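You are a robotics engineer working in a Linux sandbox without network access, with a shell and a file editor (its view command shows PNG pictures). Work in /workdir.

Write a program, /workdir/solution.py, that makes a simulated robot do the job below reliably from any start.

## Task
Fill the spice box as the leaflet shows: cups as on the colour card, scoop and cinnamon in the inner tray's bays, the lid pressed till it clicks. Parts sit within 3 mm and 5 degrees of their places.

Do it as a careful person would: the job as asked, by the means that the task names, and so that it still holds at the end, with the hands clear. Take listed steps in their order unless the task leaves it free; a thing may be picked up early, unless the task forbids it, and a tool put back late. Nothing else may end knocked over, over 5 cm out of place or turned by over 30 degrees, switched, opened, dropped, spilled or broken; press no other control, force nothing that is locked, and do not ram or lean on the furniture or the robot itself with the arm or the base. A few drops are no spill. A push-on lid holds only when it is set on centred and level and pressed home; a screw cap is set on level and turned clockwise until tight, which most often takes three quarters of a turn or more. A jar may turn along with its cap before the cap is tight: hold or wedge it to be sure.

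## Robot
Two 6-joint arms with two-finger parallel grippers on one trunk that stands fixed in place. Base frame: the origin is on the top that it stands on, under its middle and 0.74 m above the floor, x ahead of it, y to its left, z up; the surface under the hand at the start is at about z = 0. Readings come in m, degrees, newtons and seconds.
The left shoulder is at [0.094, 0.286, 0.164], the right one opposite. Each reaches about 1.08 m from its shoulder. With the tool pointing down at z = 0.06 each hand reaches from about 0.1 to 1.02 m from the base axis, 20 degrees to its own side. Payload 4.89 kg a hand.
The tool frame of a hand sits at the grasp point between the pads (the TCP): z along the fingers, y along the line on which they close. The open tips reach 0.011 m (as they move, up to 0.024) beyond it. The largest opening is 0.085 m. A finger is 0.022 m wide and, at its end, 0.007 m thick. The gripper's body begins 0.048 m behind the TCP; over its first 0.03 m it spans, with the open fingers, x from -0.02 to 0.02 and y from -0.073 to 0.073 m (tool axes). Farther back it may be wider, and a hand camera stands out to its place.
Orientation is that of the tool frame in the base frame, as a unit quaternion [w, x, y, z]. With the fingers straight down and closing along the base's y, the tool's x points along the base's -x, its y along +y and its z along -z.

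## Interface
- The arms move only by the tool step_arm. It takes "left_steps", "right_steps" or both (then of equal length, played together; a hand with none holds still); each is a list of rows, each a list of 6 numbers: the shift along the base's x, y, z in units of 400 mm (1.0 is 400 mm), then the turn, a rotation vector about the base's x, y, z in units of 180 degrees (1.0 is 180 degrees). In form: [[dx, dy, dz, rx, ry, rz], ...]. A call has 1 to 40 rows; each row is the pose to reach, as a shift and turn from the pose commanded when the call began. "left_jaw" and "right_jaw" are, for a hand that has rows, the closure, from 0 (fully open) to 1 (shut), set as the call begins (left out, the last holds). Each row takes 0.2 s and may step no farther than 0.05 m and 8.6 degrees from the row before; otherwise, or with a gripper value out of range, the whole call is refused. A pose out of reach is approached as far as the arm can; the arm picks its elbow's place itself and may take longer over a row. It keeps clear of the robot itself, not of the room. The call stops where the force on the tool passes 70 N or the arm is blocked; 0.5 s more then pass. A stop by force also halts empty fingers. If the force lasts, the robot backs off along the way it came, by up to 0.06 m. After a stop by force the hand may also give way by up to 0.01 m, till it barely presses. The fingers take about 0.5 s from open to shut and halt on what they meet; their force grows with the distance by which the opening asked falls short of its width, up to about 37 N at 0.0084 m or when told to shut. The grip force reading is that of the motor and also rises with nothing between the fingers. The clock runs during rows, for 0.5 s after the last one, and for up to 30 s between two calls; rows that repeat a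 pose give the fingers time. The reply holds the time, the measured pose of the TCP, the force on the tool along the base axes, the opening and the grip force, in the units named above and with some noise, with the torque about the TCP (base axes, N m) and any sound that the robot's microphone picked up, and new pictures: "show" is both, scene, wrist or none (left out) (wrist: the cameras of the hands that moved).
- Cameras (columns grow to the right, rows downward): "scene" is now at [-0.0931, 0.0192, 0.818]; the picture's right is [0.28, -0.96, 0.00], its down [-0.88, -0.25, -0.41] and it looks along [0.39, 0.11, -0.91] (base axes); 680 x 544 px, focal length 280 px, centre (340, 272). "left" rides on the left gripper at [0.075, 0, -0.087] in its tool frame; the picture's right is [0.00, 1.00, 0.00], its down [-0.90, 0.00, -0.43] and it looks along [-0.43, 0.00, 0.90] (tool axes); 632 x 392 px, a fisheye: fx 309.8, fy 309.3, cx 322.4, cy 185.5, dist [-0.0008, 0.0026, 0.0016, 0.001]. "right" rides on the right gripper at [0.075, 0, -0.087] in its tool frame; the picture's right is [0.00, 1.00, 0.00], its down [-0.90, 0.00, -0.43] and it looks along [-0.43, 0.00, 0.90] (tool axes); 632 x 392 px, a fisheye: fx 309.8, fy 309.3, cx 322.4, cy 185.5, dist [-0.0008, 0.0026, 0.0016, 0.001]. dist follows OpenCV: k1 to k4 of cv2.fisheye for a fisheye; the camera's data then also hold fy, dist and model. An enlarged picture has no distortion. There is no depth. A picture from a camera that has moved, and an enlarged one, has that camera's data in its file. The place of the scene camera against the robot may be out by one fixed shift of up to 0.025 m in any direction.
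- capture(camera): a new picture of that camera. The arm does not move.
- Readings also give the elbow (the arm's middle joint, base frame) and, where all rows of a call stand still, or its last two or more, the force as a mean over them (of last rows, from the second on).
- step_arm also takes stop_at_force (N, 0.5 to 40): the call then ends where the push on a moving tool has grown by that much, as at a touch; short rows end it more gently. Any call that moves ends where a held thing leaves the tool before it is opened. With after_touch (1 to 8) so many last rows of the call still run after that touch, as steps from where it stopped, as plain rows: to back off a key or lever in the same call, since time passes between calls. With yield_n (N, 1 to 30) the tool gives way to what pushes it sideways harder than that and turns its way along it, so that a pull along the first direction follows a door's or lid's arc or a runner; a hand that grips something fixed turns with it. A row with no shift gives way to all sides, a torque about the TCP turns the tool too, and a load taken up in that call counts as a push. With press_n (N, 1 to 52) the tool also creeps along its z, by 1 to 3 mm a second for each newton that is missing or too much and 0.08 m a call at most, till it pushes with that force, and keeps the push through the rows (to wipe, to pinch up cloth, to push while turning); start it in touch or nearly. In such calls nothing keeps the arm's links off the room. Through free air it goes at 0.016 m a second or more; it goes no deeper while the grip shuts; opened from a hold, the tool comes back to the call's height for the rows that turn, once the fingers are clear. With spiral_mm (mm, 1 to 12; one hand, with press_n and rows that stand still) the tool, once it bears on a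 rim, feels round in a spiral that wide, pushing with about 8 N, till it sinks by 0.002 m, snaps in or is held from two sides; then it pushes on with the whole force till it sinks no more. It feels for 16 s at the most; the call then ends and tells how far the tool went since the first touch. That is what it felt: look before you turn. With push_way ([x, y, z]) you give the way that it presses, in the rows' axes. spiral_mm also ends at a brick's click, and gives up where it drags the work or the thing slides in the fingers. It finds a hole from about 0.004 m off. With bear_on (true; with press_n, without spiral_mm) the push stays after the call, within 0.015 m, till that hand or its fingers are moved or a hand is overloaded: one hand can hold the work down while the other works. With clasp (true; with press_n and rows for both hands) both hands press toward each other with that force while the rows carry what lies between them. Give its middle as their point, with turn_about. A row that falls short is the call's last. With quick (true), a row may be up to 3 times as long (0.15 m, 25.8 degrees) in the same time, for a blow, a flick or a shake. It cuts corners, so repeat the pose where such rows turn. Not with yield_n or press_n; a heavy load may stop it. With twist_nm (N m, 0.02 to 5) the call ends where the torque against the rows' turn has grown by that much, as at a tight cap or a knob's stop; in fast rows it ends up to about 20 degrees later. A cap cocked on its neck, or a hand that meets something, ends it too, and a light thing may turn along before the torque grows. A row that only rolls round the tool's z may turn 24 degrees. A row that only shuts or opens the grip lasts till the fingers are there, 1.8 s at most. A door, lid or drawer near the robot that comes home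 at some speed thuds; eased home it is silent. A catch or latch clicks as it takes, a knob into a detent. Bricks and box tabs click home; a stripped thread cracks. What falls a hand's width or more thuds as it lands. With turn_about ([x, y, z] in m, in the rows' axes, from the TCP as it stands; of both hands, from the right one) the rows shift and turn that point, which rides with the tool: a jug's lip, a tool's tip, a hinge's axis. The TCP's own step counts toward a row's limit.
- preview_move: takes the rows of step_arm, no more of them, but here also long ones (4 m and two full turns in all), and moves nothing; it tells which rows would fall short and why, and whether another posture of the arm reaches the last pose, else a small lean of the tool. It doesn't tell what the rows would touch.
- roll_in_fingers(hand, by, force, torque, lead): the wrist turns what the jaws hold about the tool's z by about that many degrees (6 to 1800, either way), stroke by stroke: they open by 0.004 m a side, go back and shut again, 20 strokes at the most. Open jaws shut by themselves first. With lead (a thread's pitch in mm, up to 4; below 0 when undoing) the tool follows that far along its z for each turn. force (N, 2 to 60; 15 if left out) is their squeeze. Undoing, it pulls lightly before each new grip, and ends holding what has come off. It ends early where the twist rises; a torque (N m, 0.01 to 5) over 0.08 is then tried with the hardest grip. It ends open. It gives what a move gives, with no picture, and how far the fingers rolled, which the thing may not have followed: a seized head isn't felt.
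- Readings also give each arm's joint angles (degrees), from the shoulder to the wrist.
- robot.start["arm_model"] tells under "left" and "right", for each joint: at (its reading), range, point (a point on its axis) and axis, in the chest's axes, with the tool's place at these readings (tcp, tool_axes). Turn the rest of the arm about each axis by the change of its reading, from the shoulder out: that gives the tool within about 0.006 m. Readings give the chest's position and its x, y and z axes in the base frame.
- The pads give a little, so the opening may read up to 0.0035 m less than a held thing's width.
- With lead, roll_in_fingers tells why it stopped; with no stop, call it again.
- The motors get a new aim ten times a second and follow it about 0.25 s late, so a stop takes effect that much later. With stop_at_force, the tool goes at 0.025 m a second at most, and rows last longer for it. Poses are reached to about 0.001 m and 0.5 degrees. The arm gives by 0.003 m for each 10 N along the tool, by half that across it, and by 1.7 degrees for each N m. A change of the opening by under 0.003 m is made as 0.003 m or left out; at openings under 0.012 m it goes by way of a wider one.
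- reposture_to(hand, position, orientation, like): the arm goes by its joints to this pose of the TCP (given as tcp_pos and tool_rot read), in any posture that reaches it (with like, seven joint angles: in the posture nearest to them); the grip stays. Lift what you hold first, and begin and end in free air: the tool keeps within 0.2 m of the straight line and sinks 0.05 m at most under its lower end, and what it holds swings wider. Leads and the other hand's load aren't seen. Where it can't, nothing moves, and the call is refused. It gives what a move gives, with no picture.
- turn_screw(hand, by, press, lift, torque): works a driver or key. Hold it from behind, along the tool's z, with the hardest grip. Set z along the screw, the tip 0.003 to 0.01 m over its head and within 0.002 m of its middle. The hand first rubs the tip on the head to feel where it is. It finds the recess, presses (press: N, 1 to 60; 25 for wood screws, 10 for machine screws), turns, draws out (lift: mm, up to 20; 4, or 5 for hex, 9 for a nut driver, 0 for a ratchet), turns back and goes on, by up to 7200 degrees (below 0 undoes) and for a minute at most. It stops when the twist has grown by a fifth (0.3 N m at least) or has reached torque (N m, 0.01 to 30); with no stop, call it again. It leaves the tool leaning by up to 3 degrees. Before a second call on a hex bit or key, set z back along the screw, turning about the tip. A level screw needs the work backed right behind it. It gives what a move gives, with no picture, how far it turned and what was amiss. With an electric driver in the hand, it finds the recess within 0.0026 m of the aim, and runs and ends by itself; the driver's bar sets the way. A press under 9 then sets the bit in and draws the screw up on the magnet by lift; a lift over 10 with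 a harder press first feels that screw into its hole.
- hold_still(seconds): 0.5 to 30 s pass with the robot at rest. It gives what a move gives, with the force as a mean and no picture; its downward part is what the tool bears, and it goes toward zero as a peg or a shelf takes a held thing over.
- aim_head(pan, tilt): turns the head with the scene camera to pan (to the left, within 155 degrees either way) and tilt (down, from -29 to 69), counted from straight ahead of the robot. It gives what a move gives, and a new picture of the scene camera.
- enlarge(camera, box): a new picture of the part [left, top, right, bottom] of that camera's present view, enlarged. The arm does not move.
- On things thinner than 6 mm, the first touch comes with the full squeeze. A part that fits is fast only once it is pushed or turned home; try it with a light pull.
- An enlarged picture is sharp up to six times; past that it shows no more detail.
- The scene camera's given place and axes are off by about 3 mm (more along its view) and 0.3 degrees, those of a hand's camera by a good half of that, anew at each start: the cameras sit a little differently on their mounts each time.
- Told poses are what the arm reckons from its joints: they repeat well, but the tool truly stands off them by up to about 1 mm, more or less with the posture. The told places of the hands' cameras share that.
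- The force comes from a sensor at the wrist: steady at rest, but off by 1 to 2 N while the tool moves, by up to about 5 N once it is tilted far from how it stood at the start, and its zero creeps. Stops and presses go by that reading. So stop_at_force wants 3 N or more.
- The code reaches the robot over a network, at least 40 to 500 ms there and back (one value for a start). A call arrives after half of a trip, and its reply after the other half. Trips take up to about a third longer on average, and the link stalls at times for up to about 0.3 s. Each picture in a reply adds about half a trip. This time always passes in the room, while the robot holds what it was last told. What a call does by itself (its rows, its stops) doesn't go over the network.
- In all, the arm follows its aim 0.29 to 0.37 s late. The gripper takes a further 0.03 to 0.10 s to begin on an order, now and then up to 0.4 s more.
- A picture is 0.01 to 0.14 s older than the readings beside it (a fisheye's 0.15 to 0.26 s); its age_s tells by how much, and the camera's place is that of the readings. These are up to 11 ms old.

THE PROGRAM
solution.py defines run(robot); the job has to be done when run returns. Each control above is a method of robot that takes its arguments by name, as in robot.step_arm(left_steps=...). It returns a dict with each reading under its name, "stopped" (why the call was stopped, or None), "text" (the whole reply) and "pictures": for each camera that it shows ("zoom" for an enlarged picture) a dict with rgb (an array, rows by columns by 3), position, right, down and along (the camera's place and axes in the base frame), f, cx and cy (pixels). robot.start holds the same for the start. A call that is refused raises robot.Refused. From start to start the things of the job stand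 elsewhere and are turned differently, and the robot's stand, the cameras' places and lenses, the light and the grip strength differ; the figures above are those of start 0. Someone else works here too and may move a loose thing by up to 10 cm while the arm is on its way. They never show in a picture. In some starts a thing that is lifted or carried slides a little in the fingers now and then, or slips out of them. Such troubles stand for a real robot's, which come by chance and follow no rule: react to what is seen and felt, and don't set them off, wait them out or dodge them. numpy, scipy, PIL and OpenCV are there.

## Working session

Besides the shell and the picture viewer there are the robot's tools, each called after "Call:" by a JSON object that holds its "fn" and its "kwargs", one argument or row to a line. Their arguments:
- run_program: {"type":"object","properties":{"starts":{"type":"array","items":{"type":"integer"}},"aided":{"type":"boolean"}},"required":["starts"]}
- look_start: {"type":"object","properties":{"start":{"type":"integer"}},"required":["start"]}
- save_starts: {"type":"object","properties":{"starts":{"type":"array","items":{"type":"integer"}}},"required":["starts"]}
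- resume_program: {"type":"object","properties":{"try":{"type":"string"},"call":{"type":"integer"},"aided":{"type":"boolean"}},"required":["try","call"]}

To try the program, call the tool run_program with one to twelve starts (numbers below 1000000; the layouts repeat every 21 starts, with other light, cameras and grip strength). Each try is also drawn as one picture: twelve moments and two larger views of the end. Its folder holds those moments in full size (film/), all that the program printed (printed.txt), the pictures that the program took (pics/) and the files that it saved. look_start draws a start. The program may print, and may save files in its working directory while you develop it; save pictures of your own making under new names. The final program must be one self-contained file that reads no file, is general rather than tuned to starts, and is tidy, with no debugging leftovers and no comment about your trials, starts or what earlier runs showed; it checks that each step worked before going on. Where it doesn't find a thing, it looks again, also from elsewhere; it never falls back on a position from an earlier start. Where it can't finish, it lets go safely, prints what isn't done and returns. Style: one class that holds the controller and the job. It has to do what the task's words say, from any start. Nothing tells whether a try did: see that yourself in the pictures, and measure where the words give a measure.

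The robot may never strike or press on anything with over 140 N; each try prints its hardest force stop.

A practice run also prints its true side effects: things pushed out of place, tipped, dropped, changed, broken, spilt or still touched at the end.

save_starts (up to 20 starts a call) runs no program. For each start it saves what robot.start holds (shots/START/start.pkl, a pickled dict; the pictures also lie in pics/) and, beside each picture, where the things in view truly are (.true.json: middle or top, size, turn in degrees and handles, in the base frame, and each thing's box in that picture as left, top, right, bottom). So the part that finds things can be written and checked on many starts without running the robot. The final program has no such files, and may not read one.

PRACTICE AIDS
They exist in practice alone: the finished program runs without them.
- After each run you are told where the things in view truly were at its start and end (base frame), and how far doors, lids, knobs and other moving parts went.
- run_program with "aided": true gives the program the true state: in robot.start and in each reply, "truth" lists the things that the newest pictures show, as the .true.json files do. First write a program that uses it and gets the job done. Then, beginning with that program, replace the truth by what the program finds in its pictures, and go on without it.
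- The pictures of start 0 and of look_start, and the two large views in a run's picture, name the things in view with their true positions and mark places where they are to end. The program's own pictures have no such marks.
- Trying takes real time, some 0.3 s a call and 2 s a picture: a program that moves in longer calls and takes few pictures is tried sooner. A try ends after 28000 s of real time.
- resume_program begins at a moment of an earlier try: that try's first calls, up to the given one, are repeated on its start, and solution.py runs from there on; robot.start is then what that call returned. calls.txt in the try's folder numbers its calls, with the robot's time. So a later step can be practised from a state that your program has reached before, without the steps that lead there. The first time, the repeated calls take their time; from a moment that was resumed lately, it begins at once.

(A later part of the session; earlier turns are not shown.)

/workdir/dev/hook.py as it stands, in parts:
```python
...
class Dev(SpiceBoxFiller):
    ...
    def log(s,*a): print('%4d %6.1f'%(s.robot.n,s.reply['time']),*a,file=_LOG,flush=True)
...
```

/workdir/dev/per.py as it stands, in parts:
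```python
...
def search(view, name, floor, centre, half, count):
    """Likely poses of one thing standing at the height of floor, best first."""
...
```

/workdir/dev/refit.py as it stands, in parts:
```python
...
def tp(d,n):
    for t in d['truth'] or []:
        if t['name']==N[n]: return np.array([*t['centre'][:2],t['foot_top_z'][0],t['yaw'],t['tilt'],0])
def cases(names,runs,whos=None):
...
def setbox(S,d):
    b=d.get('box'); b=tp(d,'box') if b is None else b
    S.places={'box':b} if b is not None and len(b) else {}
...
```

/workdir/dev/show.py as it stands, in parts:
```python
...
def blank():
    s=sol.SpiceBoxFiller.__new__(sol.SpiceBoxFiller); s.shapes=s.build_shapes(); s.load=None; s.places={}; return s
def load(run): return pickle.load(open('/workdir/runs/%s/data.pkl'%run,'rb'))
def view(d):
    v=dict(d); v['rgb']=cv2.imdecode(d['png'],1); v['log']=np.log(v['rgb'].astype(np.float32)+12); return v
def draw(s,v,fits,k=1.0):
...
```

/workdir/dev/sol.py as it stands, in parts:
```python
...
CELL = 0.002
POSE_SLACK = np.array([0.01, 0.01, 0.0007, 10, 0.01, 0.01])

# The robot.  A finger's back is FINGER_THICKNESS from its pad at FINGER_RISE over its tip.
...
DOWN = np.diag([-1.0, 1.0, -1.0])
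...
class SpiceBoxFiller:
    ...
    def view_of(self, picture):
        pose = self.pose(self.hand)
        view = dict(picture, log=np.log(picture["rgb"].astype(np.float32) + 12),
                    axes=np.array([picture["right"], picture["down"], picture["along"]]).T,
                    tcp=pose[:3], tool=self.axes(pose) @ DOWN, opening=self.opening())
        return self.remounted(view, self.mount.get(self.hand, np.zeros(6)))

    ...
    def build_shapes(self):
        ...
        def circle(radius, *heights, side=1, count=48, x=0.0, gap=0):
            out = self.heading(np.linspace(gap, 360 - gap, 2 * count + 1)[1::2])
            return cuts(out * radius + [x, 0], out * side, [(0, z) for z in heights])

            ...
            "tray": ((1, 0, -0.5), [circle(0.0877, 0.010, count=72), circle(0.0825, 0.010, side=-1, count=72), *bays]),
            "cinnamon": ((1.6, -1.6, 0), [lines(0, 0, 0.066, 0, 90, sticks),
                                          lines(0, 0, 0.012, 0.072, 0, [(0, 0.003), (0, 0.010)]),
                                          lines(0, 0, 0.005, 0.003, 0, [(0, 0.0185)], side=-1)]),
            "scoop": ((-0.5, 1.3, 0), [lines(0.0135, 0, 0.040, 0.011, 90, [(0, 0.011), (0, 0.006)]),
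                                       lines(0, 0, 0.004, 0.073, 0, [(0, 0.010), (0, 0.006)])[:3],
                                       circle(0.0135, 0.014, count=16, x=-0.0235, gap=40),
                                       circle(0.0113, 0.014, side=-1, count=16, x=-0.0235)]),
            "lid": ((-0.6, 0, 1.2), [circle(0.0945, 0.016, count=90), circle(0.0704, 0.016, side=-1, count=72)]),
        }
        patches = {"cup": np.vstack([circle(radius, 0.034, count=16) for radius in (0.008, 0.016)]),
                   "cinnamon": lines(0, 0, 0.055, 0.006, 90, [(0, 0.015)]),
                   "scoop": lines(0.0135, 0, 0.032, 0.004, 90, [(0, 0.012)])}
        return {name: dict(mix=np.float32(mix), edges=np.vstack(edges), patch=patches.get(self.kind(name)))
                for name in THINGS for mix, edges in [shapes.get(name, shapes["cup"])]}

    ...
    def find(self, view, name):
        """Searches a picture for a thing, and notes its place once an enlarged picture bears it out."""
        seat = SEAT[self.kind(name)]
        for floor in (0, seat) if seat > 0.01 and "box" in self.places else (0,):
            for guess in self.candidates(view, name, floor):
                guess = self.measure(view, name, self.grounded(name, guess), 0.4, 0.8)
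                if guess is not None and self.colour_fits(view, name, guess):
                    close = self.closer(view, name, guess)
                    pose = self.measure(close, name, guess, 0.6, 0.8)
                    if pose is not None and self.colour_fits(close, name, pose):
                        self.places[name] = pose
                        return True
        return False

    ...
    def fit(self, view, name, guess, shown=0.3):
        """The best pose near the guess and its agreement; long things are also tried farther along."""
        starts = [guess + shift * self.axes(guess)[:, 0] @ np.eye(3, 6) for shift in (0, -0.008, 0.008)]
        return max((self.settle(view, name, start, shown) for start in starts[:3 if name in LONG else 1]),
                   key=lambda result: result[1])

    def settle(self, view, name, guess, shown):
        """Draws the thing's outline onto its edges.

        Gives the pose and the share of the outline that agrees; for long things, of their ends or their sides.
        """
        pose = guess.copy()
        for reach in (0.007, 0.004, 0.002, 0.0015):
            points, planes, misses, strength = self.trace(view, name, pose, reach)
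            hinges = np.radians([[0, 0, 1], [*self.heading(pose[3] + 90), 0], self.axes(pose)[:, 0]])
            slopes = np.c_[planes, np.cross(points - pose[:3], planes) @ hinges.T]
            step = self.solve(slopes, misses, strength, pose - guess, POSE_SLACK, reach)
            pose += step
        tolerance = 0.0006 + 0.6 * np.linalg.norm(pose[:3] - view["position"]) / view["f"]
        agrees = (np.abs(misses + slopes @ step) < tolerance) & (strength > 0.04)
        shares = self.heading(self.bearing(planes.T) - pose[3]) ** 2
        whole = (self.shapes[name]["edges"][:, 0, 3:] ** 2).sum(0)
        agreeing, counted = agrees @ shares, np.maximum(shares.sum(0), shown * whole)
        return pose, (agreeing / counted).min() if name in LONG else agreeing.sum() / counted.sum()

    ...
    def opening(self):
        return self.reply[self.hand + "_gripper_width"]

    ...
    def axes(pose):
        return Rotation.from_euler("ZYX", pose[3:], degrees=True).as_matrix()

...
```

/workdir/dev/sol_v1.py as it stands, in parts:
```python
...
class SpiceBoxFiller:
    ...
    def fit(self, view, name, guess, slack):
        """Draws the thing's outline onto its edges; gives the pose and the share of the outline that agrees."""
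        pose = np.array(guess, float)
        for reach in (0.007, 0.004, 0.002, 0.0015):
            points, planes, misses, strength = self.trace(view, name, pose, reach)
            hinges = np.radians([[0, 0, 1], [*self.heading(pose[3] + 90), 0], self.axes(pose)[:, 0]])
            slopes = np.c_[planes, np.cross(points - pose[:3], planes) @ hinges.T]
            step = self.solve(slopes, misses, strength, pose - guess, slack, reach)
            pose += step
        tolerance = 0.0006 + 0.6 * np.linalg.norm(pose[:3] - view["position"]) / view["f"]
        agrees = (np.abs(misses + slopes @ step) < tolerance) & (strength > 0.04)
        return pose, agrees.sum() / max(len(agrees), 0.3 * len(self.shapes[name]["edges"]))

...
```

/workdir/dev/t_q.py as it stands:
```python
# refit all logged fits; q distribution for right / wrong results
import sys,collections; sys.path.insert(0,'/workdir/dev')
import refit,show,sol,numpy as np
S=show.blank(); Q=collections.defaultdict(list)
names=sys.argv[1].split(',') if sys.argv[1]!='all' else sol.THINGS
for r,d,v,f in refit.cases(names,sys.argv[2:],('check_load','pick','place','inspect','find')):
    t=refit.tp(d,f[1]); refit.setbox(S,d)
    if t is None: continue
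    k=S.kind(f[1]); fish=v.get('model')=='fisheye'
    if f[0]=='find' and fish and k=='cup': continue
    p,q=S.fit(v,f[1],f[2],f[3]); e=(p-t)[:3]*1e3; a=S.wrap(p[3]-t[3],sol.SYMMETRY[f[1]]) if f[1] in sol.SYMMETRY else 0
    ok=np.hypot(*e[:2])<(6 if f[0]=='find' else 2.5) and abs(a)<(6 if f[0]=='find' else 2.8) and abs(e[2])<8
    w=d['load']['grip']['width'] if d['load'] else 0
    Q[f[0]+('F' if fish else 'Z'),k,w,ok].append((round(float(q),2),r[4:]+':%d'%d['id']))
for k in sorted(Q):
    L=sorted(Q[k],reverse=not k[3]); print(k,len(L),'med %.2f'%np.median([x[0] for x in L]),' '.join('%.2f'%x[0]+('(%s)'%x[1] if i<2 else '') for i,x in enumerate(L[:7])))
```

```bash
cd /workdir; ls runs/022_start25; grep -E "lid" runs/022_start25/log.txt | cut -c1-200 | head -30; python - <<'EOF'
import sys; sys.path.insert(0,'dev')
import show,refit,numpy as np
for d in show.load('022_start25'):
    t=refit.tp(d,'lid')
    fs=[f for f in d['fits'] if f[1]=='lid']
    if fs and t is not None:
        b=min(fs,key=lambda f:np.hypot(*(f[4]-t)[:2])); print(d['id'],d.get('model'),len(fs),(b[4]-t)[:3].round(4),'%.2f'%b[5])
EOF
```

```text
calls.txt
data.pkl
film
film.png
log.txt
pics
printed.txt
rec.pkl
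solution.py
  13   18.9   fit #5 find lid [0.4486 -0.0952 -0.0007 -0 -0] q 0.57 d(-0.1 0.9 -0.7 0.0 -0.0 -0.0) err(1.6 -6.2 -0.7)
  20   27.8   fit #9 find lid [0.4490 -0.0877 -0.0026 0 0] q 0.57 d(-1.5 -0.3 -2.6 0.0 0.0 -0.0) err(2.0 1.3 -2.6)
  66   92.4   fit #26 find lid [0.4470 -0.0865 -0.0024 -0 0] q 0.56 d(0.1 0.1 -2.4 -0.0 0.0 0.0) err(-0.0 2.5 -2.4)
 105  145.9   fit #36 find lid [0.4497 -0.0897 -0.0036 0 -0] q 0.48 d(-1.6 -0.3 -3.6 -0.0 -0.0 -0.0) err(2.7 -0.7 -3.6)
 119  167.6   fit #40 find lid [0.4508 -0.0881 0.0003 -0 0] q 0.59 d(0.3 -0.2 0.3 -0.0 0.0 0.0) err(3.8 0.9 0.3)
2 fisheye 3 [ 0.0016 -0.0071 -0.    ] 0.63
5 None 1 [ 0.0016 -0.0062 -0.0007] 0.57
6 fisheye 4 [ 0.0035  0.0016 -0.0018] 0.54
9 None 1 [ 0.002   0.0013 -0.0026] 0.57
10 fisheye 1 [-0.2265 -0.0513  0.    ] 0.23
11 fisheye 1 [-0.148   0.1858  0.0627] 0.29
16 fisheye 6 [0.0013 0.005  0.0001] 0.32
21 fisheye 1 [-0.1339  0.236   0.063 ] 0.01
24 fisheye 1 [-2.423e-01 -5.770e-02 -2.000e-04] 0.22
25 fisheye 6 [-0.0002  0.0024 -0.0024] 0.62
26 None 1 [-0.      0.0025 -0.0024] 0.56
27 fisheye 2 [-0.2375 -0.0419 -0.0004] 0.22
29 fisheye 2 [-0.1416  0.1884  0.0628] 0.23
35 fisheye 3 [ 0.0043 -0.0004 -0.0022] 0.49
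36 None 1 [ 0.0027 -0.0007 -0.0036] 0.48
37 fisheye 2 [-0.223  -0.0582 -0.0005] 0.26
38 fisheye 3 [-0.1468  0.1849  0.0627] 0.22
39 fisheye 2 [0.0035 0.0011 0.0007] 0.62
40 None 1 [0.0038 0.0009 0.0003] 0.59
```

```bash
cd /workdir; python dev/crop.py pics/c1.png lid 022_start25:5 022_start25:9 022_start25:26 022_start25:36 022_start25:40 020_start10:5 020_start8:5 020_start14:4
```

```text
(no output)
```

View /workdir/pics/c1.png

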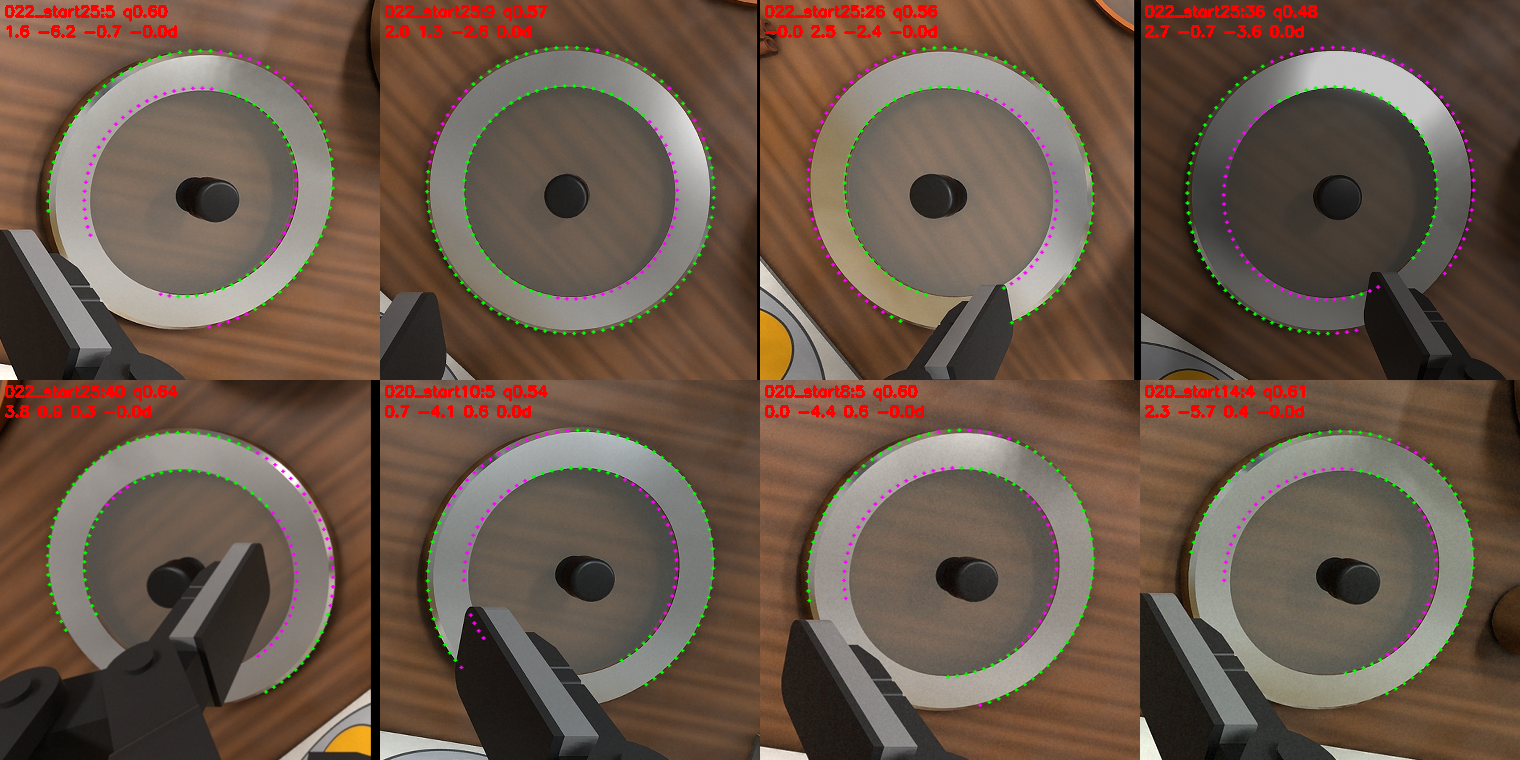

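```bash
cd /workdir; cat > dev/t_s.py <<'EOF'
import sys,collections; sys.path.insert(0,'/workdir/dev')
import refit,show,sol,numpy as np
S=show.blank()
C=[]
for r,d,v,f in refit.cases(['lid','box','tray'],['020_*','022_*'],('find',)):
    t=refit.tp(d,f[1])
    if t is None: continue
    C.append((r,d,v,f,t))
base=S.shapes['lid']['edges'].copy()
for zs,skirt in ((0.0007,None),(0.003,None),(0.006,None),(0.003,(0.002,0.001)),(0.003,(0.001,0.001)),(0.003,(0.0,0.001))):
    sol.POSE_SLACK[2]=zs; e=base.copy()
    if skirt: e[:90,1:,:2]+=skirt[0]*e[:90,1:,3:]; e[:90,1:,2]=skirt[1]
    S.shapes['lid']['edges']=e
    Q=collections.defaultdict(list)
    for r,d,v,f,t in C:
        if skirt and f[1]!='lid': continue
        refit.setbox(S,d); p,q=S.fit(v,f[1],f[2],f[3]); e=np.hypot(*(p-t)[:2])*1e3
        Q[f[1],v.get('model')=='fisheye',e<9].append((q,e,(p-t)[2]*1e3))
    print(zs,skirt)
    for k in sorted(Q):
        a=np.array(Q[k]); L=np.sort(a[:,0])[::1 if k[2] else -1]
        print('  ',k[0],'F' if k[1] else 'Z',bool(k[2]),len(a),L[:6].round(2),'med %.2f'%np.median(L),'err %.1f max %.1f z %.1f+-%.1f'%(a[:,1].mean(),a[:,1].max(),a[:,2].mean(),a[:,2].std()) if k[2] else '')
EOF
python dev/t_s.py
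```

```text
0.0007 None
   box Z True 29 [0.48 0.55 0.57 0.58 0.62 0.63] med 0.89 err 2.4 max 7.3 z -0.7+-1.1
   box F False 134 [0.35 0.33 0.27 0.27 0.27 0.27] med 0.15 
   box F True 30 [0.4  0.43 0.45 0.51 0.52 0.53] med 0.77 err 2.7 max 8.7 z -0.1+-0.7
   lid Z True 35 [0.48 0.48 0.49 0.49 0.49 0.52] med 0.66 err 3.4 max 6.4 z -0.8+-1.0
   lid F False 61 [0.3  0.29 0.29 0.29 0.28 0.27] med 0.21 
   lid F True 39 [0.16 0.29 0.32 0.38 0.49 0.5 ] med 0.69 err 3.7 max 9.0 z -0.4+-0.9
   tray Z True 27 [0.5  0.74 0.77 0.78 0.78 0.78] med 0.83 err 2.4 max 5.6 z -1.0+-1.3
   tray F False 27 [0.34 0.16 0.15 0.15 0.13 0.12] med 0.09 
   tray F True 34 [0.2  0.22 0.3  0.31 0.36 0.38] med 0.75 err 2.4 max 6.1 z -0.2+-0.6
0.003 None
   box Z True 29 [0.58 0.59 0.66 0.8  0.84 0.85] med 0.97 err 2.5 max 5.1 z -2.0+-2.5
   box F False 134 [0.36 0.34 0.3  0.29 0.28 0.28] med 0.15 
   box F True 30 [0.49 0.54 0.55 0.56 0.57 0.58] med 0.85 err 2.8 max 7.6 z -1.7+-3.4
   lid Z True 35 [0.5  0.5  0.51 0.51 0.54 0.54] med 0.83 err 3.5 max 5.8 z -3.0+-3.9
   lid F False 63 [0.62 0.6  0.57 0.55 0.53 0.32] med 0.24 
   lid F True 37 [0.3  0.38 0.48 0.57 0.6  0.61] med 0.69 err 4.7 max 8.8 z 0.4+-4.8
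   tray Z True 27 [0.44 0.77 0.78 0.79 0.79 0.8 ] med 0.84 err 2.0 max 4.2 z -1.9+-2.3
   tray F False 27 [0.35 0.16 0.14 0.14 0.13 0.13] med 0.09 
   tray F True 34 [0.22 0.24 0.3  0.31 0.36 0.38] med 0.74 err 2.1 max 5.1 z -0.7+-1.9
0.006 None
   box Z True 29 [0.56 0.58 0.6  0.8  0.85 0.86] med 0.97 err 2.5 max 4.2 z -2.1+-2.6
   box F False 134 [0.88 0.7  0.46 0.42 0.4  0.39] med 0.15 
   box F True 30 [0.49 0.5  0.55 0.56 0.57 0.58] med 0.84 err 2.9 max 7.2 z -2.0+-3.8
   lid Z True 35 [0.5  0.5  0.51 0.53 0.54 0.54] med 0.84 err 3.6 max 5.9 z -3.1+-4.2
   lid F False 65 [0.6  0.6  0.59 0.57 0.55 0.53] med 0.25 
   lid F True 35 [0.35 0.59 0.59 0.6  0.6  0.61] med 0.72 err 4.7 max 8.8 z 0.6+-5.3
   tray Z True 27 [0.44 0.77 0.77 0.79 0.79 0.79] med 0.83 err 2.0 max 4.1 z -2.0+-2.3
   tray F False 27 [0.35 0.18 0.16 0.15 0.15 0.15] med 0.10 
   tray F True 34 [0.23 0.25 0.31 0.31 0.35 0.38] med 0.74 err 2.2 max 6.8 z -0.8+-2.5
0.003 (0.002, 0.001)
   lid Z True 35 [0.64 0.66 0.66 0.68 0.69 0.7 ] med 0.81 err 3.2 max 6.6 z -4.3+-2.7
   lid F False 63 [0.74 0.67 0.54 0.47 0.37 0.33] med 0.22 
   lid F True 37 [0.34 0.35 0.71 0.72 0.73 0.76] med 0.84 err 3.3 max 8.2 z -4.0+-3.2
0.003 (0.001, 0.001)
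   lid Z True 35 [0.68 0.68 0.7  0.72 0.72 0.73] med 0.84 err 3.2 max 5.6 z -4.2+-2.9
   lid F False 61 [0.56 0.5  0.47 0.34 0.3  0.29] med 0.22 
   lid F True 39 [0.3  0.37 0.71 0.73 0.76 0.79] med 0.85 err 3.2 max 8.0 z -3.6+-3.0
0.003 (0.0, 0.001)
   lid Z True 35 [0.68 0.7  0.73 0.73 0.74 0.75] med 0.84 err 3.1 max 5.5 z -4.3+-2.7
   lid F False 61 [0.57 0.49 0.42 0.3  0.3  0.29] med 0.22 
   lid F True 39 [0.31 0.38 0.68 0.77 0.79 0.8 ] med 0.86 err 3.1 max 5.9 z -3.1+-3.3
```

```bash
cd /workdir; python - <<'EOF'
p='/workdir/dev/sol.py'; s=open(p).read()
def rep(a,b):
    global s
    assert s.count(a)==1,(s.count(a),a)
    s=s.replace(a,b)
rep('''POSE_SLACK = np.array([0.01, 0.01, 0.0007, 10, 0.01, 0.01])
''','')
rep('''tool=self.axes(pose) @ DOWN, opening=self.opening())''','''tool=self.axes(pose) @ DOWN, opening=self.opening(),
                    height_slack=0.0007 if self.hand in self.mount else 0.003)''')
rep('''        pose = guess.copy()
''','''        pose, slack = guess.copy(), np.array([0.01, 0.01, view["height_slack"], 10, 0.01, 0.01])
''')
rep('''pose - guess, POSE_SLACK, reach)''','''pose - guess, slack, reach)''')
rep('''circle(0.0945, 0.016, count=90)''','''circle(0.0945, 0.016, 0.001, count=90)''')
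rep('''        for floor in (0, seat) if seat > 0.01 and "box" in self.places else (0,):''','''        for floor in (0, seat) if seat > 0.01 and self.tries[name] else (0,):''')
open(p,'w').write(s)
p='/workdir/dev/show.py'; s=open(p).read()
rep("v=dict(d); ","v=dict(d); v.setdefault('height_slack',.003 if d['tag']=='survey' and d['n']<140 else .0007); ")
rep("s.load=None;","s.load=None; s.tries=dict.fromkeys(sol.PARTS,0);")
open(p,'w').write(s)
EOF
grep -n "def calibrate" -A26 dev/sol.py | grep -n "measure"; python dev/t_q.py lid,box,tray '020_*' '022_*' | cut -c1-150; python - <<'EOF'
import re,glob,numpy as np
for f in sorted(glob.glob('/workdir/runs/022_*/log.txt')):
    L=open(f).read().split('\n')
    print(f[14:-8], 'finds',sum(' find ' in l for l in L))
    for l in L:
        if re.search('SET ASIDE|FAILED|JUMP|picked False|left the tool|LOCATE|REFUSED|TILT [4-9]|TILT \d\d',l) : print('    ',l[:150])
EOF
```

```text
21:449-            fits = [self.measure(self.remounted(view, state[:6]), "box", box) for view in views]
27:455-        raise RuntimeError("the box cannot be measured")
('check_loadF', 'lid', 0.028, np.True_) 42 med 0.92 0.82(start10:93) 0.82(start40:85) 0.83 0.84 0.85 0.85 0.85
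('check_loadF', 'tray', 0.021, np.True_) 46 med 0.82 0.73(start14:78) 0.73(start15:82) 0.74 0.74 0.75 0.75 0.75
('findF', 'box', 0, np.False_) 137 med 0.15 0.56(start1:7) 0.54(start25:6) 0.49 0.36 0.34 0.30 0.29
('findF', 'box', 0, np.True_) 27 med 0.88 0.55(start38:5) 0.57(start24:31) 0.58 0.62 0.66 0.71 0.73
('findF', 'lid', 0, np.False_) 66 med 0.22 0.95(start25:6) 0.92(start25:2) 0.88 0.87 0.82 0.57 0.49
('findF', 'lid', 0, np.True_) 34 med 0.85 0.31(start25:16) 0.38(start40:0) 0.68 0.77 0.79 0.80 0.80
('findF', 'tray', 0, np.False_) 27 med 0.09 0.35(start5:0) 0.16(start5:0) 0.14 0.14 0.13 0.13 0.13
('findF', 'tray', 0, np.True_) 34 med 0.74 0.22(start11:0) 0.24(start11:0) 0.30 0.31 0.36 0.38 0.39
('findZ', 'box', 0, np.False_) 1 med 0.55 0.55(start25:7)
('findZ', 'box', 0, np.True_) 28 med 0.92 0.48(start13:7) 0.57(start23:7) 0.58 0.62 0.63 0.67 0.74
('findZ', 'lid', 0, np.True_) 35 med 0.69 0.39(start25:5) 0.44(start13:5) 0.45 0.48 0.51 0.54 0.57
('findZ', 'tray', 0, np.True_) 27 med 0.83 0.50(start5:1) 0.74(start13:3) 0.77 0.78 0.78 0.78 0.81
('inspectZ', 'box', 0, np.False_) 2 med 0.35 0.67(start15:84) 0.03(start24:30)
('inspectZ', 'box', 0, np.True_) 319 med 1.00 0.65(start24:124) 0.66(start24:119) 0.66 0.67 0.67 0.67 0.68
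('inspectZ', 'lid', 0, np.True_) 21 med 0.91 0.81(start11:100) 0.83(start15:110) 0.84 0.85 0.86 0.86 0.87
('inspectZ', 'tray', 0, np.True_) 93 med 0.96 0.92(start14:80) 0.93(start1:107) 0.93 0.94 0.94 0.94 0.94
('pickF', 'box', 0, np.True_) 8 med 0.95 0.84(start14:71) 0.89(start33:71) 0.91 0.95 0.96 1.00 1.00
('pickF', 'lid', 0, np.True_) 21 med 1.00 0.95(start38:89) 0.97(start13:102) 0.98 0.99 0.99 0.99 0.99
('pickF', 'tray', 0, np.False_) 1 med 0.90 0.90(start23:71)
('pickF', 'tray', 0, np.True_) 31 med 0.88 0.74(start23:81) 0.77(start0:102) 0.79 0.79 0.79 0.79 0.79
('placeF', 'box', 0.03, np.False_) 1 med 0.01 0.01(start24:28)
('placeF', 'box', 0.03, np.True_) 166 med 0.92 0.74(start13:58) 0.76(start33:48) 0.77 0.78 0.79 0.80 0.81
('placeF', 'tray', 0.012, np.True_) 26 med 0.78 0.73(start8:85) 0.74(start11:93) 0.74 0.75 0.75 0.76 0.76
('placeF', 'tray', 0.072, np.True_) 24 med 0.68 0.62(start10:83) 0.65(start23:78) 0.65 0.65 0.66 0.66 0.66
022_start1 finds 16
      230  298.9   JUMP coriander cup [0.417, 0.411, 0.019] 98.0 -> [0.475, 0.345, 0.019] 95.0 tilt 0
      272  367.8   picked False w 0.0073 dz 25.4
      278  373.8 LOCATE coriander
      395  532.4   STOP stopped in row 7 (left hand): the held thing left the tool; the commanded p [0.194, 0.0036, 0.1259] [-0.7, -0.7, 0.9] 0.0111
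      395  534.4 SET ASIDE
      397  537.2   PLACE FAILED
      402  540.4 LOCATE tray
022_start10 finds 13
022_start11 finds 12
022_start23 finds 13
      389  505.9   fit #94 check_load scoop [0.1640 0.1280 0.0902 -90 -0] q 1.00 d(-0.8 -1.2 -0.1 0.3 -0.0 -0.0) err(0.0 -0.0 4.2 0.4deg TILT 4)
022_start24 finds 16
       72   96.9   JUMP spice box [0.286, 0.109, 0.037] -88.0 -> [0.335, 0.038, 0.037] -88.0 tilt 0
       74  102.3 SET ASIDE
       82  118.8   PLACE FAILED
       87  123.0 LOCATE box
      102  134.2 LOCATE salt
022_start25 finds 17
022_start27 finds 14
      322  454.7   STOP stopped in row 7 (right hand): the held thing left the tool; the commanded  [0.4401, -0.2886, 0.1124] [0.0, -0.9, -0.8] 0.0633
      322  456.9 SET ASIDE
      324  460.1   PLACE FAILED
      330  467.0 LOCATE cinnamon
022_start33 finds 13
       91  124.3   JUMP cardamom cup [0.478, 0.486, 0.019] 0.0 -> [0.426, 0.517, 0.019] 5.0 tilt 0
       93  130.7   picked False w 0.0083 dz 25.4
       99  138.0 LOCATE cardamom
      293  428.3   picked False w 0.008 dz 86.5
022_start38 finds 13
       57  101.8   JUMP salt cup [0.386, 0.123, 0.019] 154.0 -> [0.37, 0.046, 0.019] 153.0 tilt 1
       59  109.2   picked False w 0.0072 dz 25.0
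       65  117.5 LOCATE salt
022_start39 finds 14
      111  148.8   JUMP chilli cup [0.271, 0.204, 0.019] -98.0 -> [0.274, 0.132, 0.019] -98.0 tilt 0
      113  153.7   picked False w 0.0077 dz 24.8
      119  159.4 LOCATE chilli
022_start40 finds 13
022_start9 finds 14
      369  535.2   STOP stopped in row 10 (right hand): the held thing left the tool; the commanded [0.3441, -0.222, 0.1121] [-0.1, -0.6, 0.5] 0.064
      369  538.1 SET ASIDE
      371  541.5   PLACE FAILED
      376  546.7 LOCATE cinnamon<stdin>:6: SyntaxWarning: invalid escape sequence '\d'
```

```bash
cd /workdir; sed -n '/PICK coriander/,/PICK mustard/p' runs/022_start33/log.txt | grep -v "fit.*inspect" | cut -c1-190 | head -44; sed -n '/PICK scoop/,/PICK lid/p' runs/022_start24/log.txt | grep -v "fit.*inspect\|preview" | cut -c1-190 | head -40
```

```text
 233  331.8 PICK coriander left w 0.054 [0.2866 0.4103 0.0311 -0 5]
 236  338.1   fit #61 pick coriander [0.2859 0.4115 0.0008 0 -0] q 1.00 d(0.0 1.2 0.8 -0.0 -0.0 0.0) err(-1.1 -0.5 0.8)
 241  345.6   fit #62 check_load coriander [0.2860 0.4097 0.0003 0 -0] q 0.95 d(0.1 -1.8 0.3 -0.0 -0.0 0.0) err(-1.0 -1.3 0.3)
 241  345.6   picked True w 0.055 dz 0.3
 241  345.6   to [0.3207 0.4600 0.0311 0 5] spot
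 245  350.9   fit #63 check_load coriander [0.3204 0.4604 0.0896 0 -0] q 0.96 d(0.0 0.3 0.4 -0.0 -0.0 0.0) err(-0.6 -0.6 0.6)
 248  358.8   let go [0.3210 0.4611 0.0315 -0 5] F [0.4, -0.6, 0.4] w 0.055
 250  362.9   rel seen [ -0.2  -1.1 -31.4] held [  0.4  -0.5 -31.6   0. ] down [  1.   -0.1 -31.5   0. ] open [  1.   -0.1 -31.5   0. ] track [0.8 0.  0.1]
 255  367.7   inspect salt(1.4 -0.6) card(1.7 -0.7) chil(-0.2 -1.7) turm(0.4 0.1) cumi(1.3 0.5)
 257  367.7 PICK coriander left w 0.03 [0.3200 0.4600 0.0490 60 0]
 260  374.7   fit #66 pick coriander [0.3217 0.4597 0.0002 0 0] q 1.00 d(1.7 -0.3 0.2 0.0 0.0 0.0) err(-0.3 -1.3 0.2)
 267  385.9   fit #67 check_load coriander [0.3220 0.4597 0.0001 0 -0] q 0.75 d(0.3 -0.1 0.2 0.0 -0.0 0.0) err(-0.0 -1.3 0.1)
 267  385.9   picked True w 0.0307 dz 0.5
 267  385.9   to [0.3208 0.1277 0.0530 60 0] 
 271  393.2   fit #68 check_load coriander [0.3208 0.1284 0.0904 1 -0] q 0.76 d(0.3 0.2 0.6 0.3 -0.0 0.0) err(-0.2 -1.6 0.4)
 271  393.2   fit #68 place box [0.2916 0.0768 0.0006 0 -0] q 0.81 d(0.3 0.2 0.6 0.0 -0.0 0.0) err(-0.4 -0.2 0.6)
 274  401.1   let go [0.3206 0.1293 0.0556 60 0] F [-0.3, -0.2, -0.2] w 0.0307
 276  405.2   rel seen [ -0.3  -0.6 -49.6] held [  1.3   0.  -49.4   0. ] down [  0.8   0.  -49.6   0. ] open [  0.8  -0.  -51.6   0. ] track [-0.1  0.8  2. ]
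 281  410.7   inspect salt(1.4 -0.6) card(1.7 -0.8) chil(-0.3 -1.8) turm(0.3 0.0) cumi(1.3 0.6) cori(-0.7 1.8)
 283  410.7 PICK coriander left w 0.03 [0.3200 0.1295 0.0530 -120 0]
 286  416.6   fit #71 pick box [0.2907 0.0766 -0.0002 0 -0] q 0.89 d(-0.4 0.0 -0.2 -0.0 -0.0 -0.0) err(-1.3 -0.4 -0.2)
 291  423.8   fit #72 check_load coriander [0.3188 0.1284 0.0040 1 -0] q 0.19 d(-0.8 -1.1 0.0 0.0 -0.0 0.0) err(-1.2 -1.6 0.0)
 291  423.8   let go [0.3200 0.1289 0.0532 -120 0] F [-0.2, 0.2, 1.2] w 0.0304
 293  428.3   picked False w 0.008 dz 86.5
 299  434.7   inspect salt(1.4 -0.7) card(1.6 -0.8) chil(-0.2 -1.7) turm(0.3 0.0) cumi(1.3 0.6) cori(-2.0 1.5)
 301  434.7 PICK coriander left w 0.03 [0.3187 0.1294 0.0530 60 0]
 304  441.8   fit #75 pick box [0.2917 0.0767 0.0007 0 -0] q 0.96 d(0.5 0.0 0.7 -0.0 -0.0 -0.0) err(-0.3 -0.3 0.7)
 309  449.0   fit #76 check_load coriander [0.3197 0.1281 0.0048 1 -0] q 0.77 d(0.5 -1.3 0.8 -0.0 -0.0 0.0) err(0.7 -1.9 0.8)
 309  449.0   picked True w 0.0301 dz 0.6
 309  449.0   to [0.3207 0.1278 0.0530 60 0] 
 313  453.9   fit #77 check_load coriander [0.3211 0.1278 0.0904 1 -0] q 0.74 d(0.2 0.3 0.5 0.5 -0.0 0.0) err(0.1 -2.2 0.4)
 313  453.9   fit #77 place box [0.2916 0.0764 0.0007 0 -0] q 0.81 d(-0.1 -0.3 0.7 -0.0 -0.0 0.0) err(-0.4 -0.6 0.7)
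 317  463.5   let go [0.3209 0.1281 0.0552 60 -0] F [-0.4, -0.3, 0.3] w 0.0304
 319  467.3   rel seen [ -0.7  -0.9 -49.6] held [  1.1   0.3 -49.5   1. ] down [  0.8   0.4 -49.2   1. ] open [  0.8   0.4 -51.2   0. ] track [ 0.3 -0.5  1.6]
 325  474.9   inspect salt(1.5 -0.6) card(1.7 -0.7) chil(-0.2 -1.7) turm(0.4 0.0) cumi(1.3 0.5) cori(-0.5 0.7)
 326  474.9   preview left hand would fall short: row 6, 7 (row 6: the arm would meet the robot's body; short by 0.007 m and 0.0 degrees; no clear postu
 327  474.9   preview left hand would fall short: row 6, 7 (row 6: the arm would meet the robot's body; short by 0.006 m and 0.0 degrees; no clear postu
 328  474.9   preview left hand would fall short: row 6, 7 (row 6: the arm would meet the robot's body; short by 0.011 m and 0.0 degrees; no clear postu
 330  474.9 PICK mustard left w 0.054 [0.2366 0.5495 0.0318 30 10]
 457  620.7 PICK scoop right w 0.074 [0.0952 -0.2604 0.0224 94 20]
 460  627.5   fit #110 pick scoop [0.0930 -0.2656 0.0003 4 -0] q 0.91 d(-2.5 -1.3 0.3 0.6 -0.0 0.0) err(-0.0 1.4 0.3 0.2deg)
 467  638.5   fit #111 check_load scoop [0.0918 -0.2662 0.0002 3 0] q 0.68 d(-1.2 -0.6 0.2 -1.1 0.0 -0.0) err(-0.2 0.8 0.2 -0.9deg)
 467  638.5   picked True w 0.074 dz -0.3
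 467  638.5   to [0.0970 -0.1574 0.0224 139 20] spot
 471  644.2   fit #112 check_load scoop [0.0999 -0.1598 0.0900 49 -0] q 0.44 d(0.1 0.4 -0.1 0.5 0.0 0.0) err(-1.1 1.2 0.0 0.1deg)
 474  651.9   let go [0.0969 -0.1566 0.0225 140 20] F [1.1, -0.6, -0.5] w 0.074
 476  656.1   rel seen [ -67.2   86.7 -112.2] held [ -6.2   0.5 -22.2   0. ] down [ -5.3  -0.  -22.5   0. ] open [ -5.4   0.2 -21.5   0. ] track [ 0.  -0.2  0.4]
 481  660.7   inspect tray(-0.2 -0.5 -0.2d) cinn(0.9 0.7 -0.0d)
 483  660.7 PICK scoop right w 0.012 [0.1033 -0.1562 0.0307 49 0]
 486  666.1   fit #115 pick scoop [0.1002 -0.1595 0.0004 50 -0] q 0.95 d(0.2 0.5 0.4 1.2 -0.0 -0.0) err(-0.8 0.5 0.4 -0.1deg)
 491  673.6   fit #116 check_load scoop [0.0995 -0.1590 0.0003 50 0] q 0.83 d(-0.7 0.5 0.3 -0.4 0.0 0.0) err(-0.5 1.0 0.3 -0.5deg)
 491  673.6   picked True w 0.012 dz -0.1
 491  673.6   to [0.2926 0.0336 0.0757 -90 0] 
 495  681.7   fit #117 check_load scoop [0.2909 0.0396 0.0901 -90 -0] q 0.80 d(-0.7 0.6 0.3 0.3 0.0 0.0) err(-0.1 1.6 0.1 0.2deg)
 495  681.7   fit #117 place tray [0.3345 0.0394 0.0420 90 0] q 0.76 d(-0.3 0.9 -0.0 -0.2 0.0 -0.0) err(-0.5 1.4 -0.0 -0.3deg)
 498  687.6   let go [0.2918 0.0342 0.0760 -90 -0] F [1.0, -0.3, 0.2] w 0.012
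 500  691.6   rel seen [ -5.8  -0.2 -30.6] held [ -4.2  -0.1 -30.5   0. ] down [ -4.8   0.2 -30.    0. ] open [ -4.9   0.2 -31.    0. ] track [-0.7  0.3  0.4]
 506  699.0   inspect tray(-0.2 -0.5 -0.2d) cinn(1.0 0.7 -0.1d) scoo(-1.6 1.2 -1.4d)
 508  699.0 PICK scoop right w 0.012 [0.2905 0.0349 0.0757 88 0]
 511  703.7   fit #120 pick tray [0.3349 0.0378 0.0422 90 -0] q 0.79 d(0.3 -0.8 0.2 0.0 -0.0 -0.0) err(-0.1 -0.2 0.2 -0.1deg)
 516  710.3   fit #121 check_load scoop [0.2893 0.0413 0.0449 -91 -0] q 0.24 d(-1.7 2.1 -0.1 0.6 -0.0 0.0) err(-1.7 2.3 -0.1 1.0deg)
 516  710.3   picked True w 0.012 dz -0.2
 516  710.3   to [0.2923 0.0337 0.0757 90 0] 
 520  714.8   fit #122 check_load scoop [0.2896 0.0292 0.0901 -85 -0] q 0.42 d(-3.3 -8.3 -0.0 5.4 -0.0 0.0) err(-3.4 -7.8 0.1 5.2deg)
 520  714.8   fit #122 place tray [0.3350 0.0382 0.0421 90 -0] q 0.77 d(0.1 0.4 0.1 0.1 -0.0 -0.0) err(-0.0 0.2 0.1 -0.0deg)
 523  720.7   let go [0.2923 0.0333 0.0753 90 -0] F [1.2, -0.4, 1.0] w 0.012
 525  724.3   rel seen [  6.7   1.9 -75.6] held [  4.6  -0.1 -30.6   0. ] down [  4.7   0.3 -30.3   0. ] open [  4.7   0.3 -30.3   0. ] track [-0.3  0.1 -0.2]
 531  728.9   inspect tray(-0.2 -0.5 -0.2d) cinn(0.9 0.7 -0.1d) scoo(-1.4 0.4 -1.3d)
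 533  728.9 PICK lid right w 0.028 [0.4585 -0.1181 0.0447 45 0]
```

```bash
cd /workdir; cat > dev/bias.py <<'EOF'
# first placements of cups: error measured by inspect, in the hand's frame
import re,glob,sys,numpy as np
A=[]
for g in sys.argv[1:]:
  for f in sorted(glob.glob('/workdir/runs/%s/log.txt'%g)):
    out={}; 
    for l in open(f):
        m=re.search(r'PICK (\w+) (\w+) w ([\d.]+)',l)
        if m: n,h,w=m.groups(); yaw=None
        m=re.search(r'let go \[(.*?)\]',l)
        if m: yaw=float(m.group(1).split()[3])
        if '  inspect ' in l and yaw is not None:
            m=re.search(n[:4]+r'\((\S+) ([^ )]+)',l)
            if m:
                e=np.array([float(x) for x in m.groups()]); c,s=np.cos(np.radians(yaw)),np.sin(np.radians(yaw))
                r=np.array([c*e[0]+s*e[1],-s*e[0]+c*e[1]]); k='cup' if w=='0.03' else n
                out.setdefault((h,k),[]).append(r); A.append((k,*r))
            yaw=None
    print(f[14:-8],' '.join('%s:%s±%s'%(k[0][0],np.mean(v,0).round(1),np.std(v,0).round(1)) for k,v in out.items() if k[1]=='cup'))
for k in ('cup','tray','cinnamon','scoop','lid'):
    a=np.array([x[1:] for x in A if x[0]==k]); print(k,len(a),a.mean(0).round(2),a.std(0).round(2),np.percentile(np.hypot(*a.T),[50,90,100]).round(1))
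EOF
python dev/bias.py '022_*' '020_*'
```

```text
022_start1 l:[0.4 0.1]±[0.3 0.4] r:[ 0.7 -0.1]±[0.5 0.1]
022_start10 l:[0.6 0.3]±[0.5 0.4]
022_start11 l:[0.3 0.2]±[0.8 0.8]
022_start23 l:[-0.1  0.8]±[0.5 0.7]
022_start24 l:[ 0.7 -1. ]±[0.5 0.5]
022_start25 
022_start27 l:[0.1 0.1]±[0.7 0.5]
022_start33 l:[0.7 0.6]±[0.7 1.1]
022_start38 l:[0.3 0.2]±[0.6 0.6]
022_start39 l:[0.6 0.1]±[0.6 0.6]
022_start40 l:[ 0.5 -0.3]±[0.8 0.4]
022_start9 l:[0.3 0.3]±[0.6 0.3]
020_start0 l:[ 0.3 -0.2]±[0.5 0.4]
020_start1 l:[0.1 0.5]±[0.9 0.8] r:[0.5 0.4]±[0.9 0.1]
020_start10 l:[1.  0.5]±[0.6 0.5]
020_start11 l:[0.3 0.1]±[1.  0.4]
020_start13 l:[-0.   0.4]±[0.7 0.4]
020_start14 l:[ 0.6 -1. ]±[0.6 0.5]
020_start15 l:[ 0.6 -0.5]±[0.5 0.5]
020_start16 l:[ 0.6 -0.4]±[0.9 0.4]
020_start5 l:[0.6 0.7]±[0.4 0.3]
020_start7 l:[-0.2  0.3]±[0.4 0.5]
020_start8 l:[0.9 0.1]±[0.3 0.3]
020_start9 l:[0.7 0.3]±[0.9 0.4]
cup 164 [0.46 0.09] [0.71 0.74] [1.  1.7 2.5]
tray 22 [0.22 0.1 ] [0.47 0.48] [0.5 1.  1.4]
cinnamon 24 [-0.04 -0.18] [0.84 0.43] [0.7 1.4 1.9]
scoop 27 [-0.52 -0.03] [0.77 1.15] [1.3 2.1 3.1]
lid 21 [ 0.18 -0.1 ] [0.35 0.46] [0.6 0.9 1.1]
```

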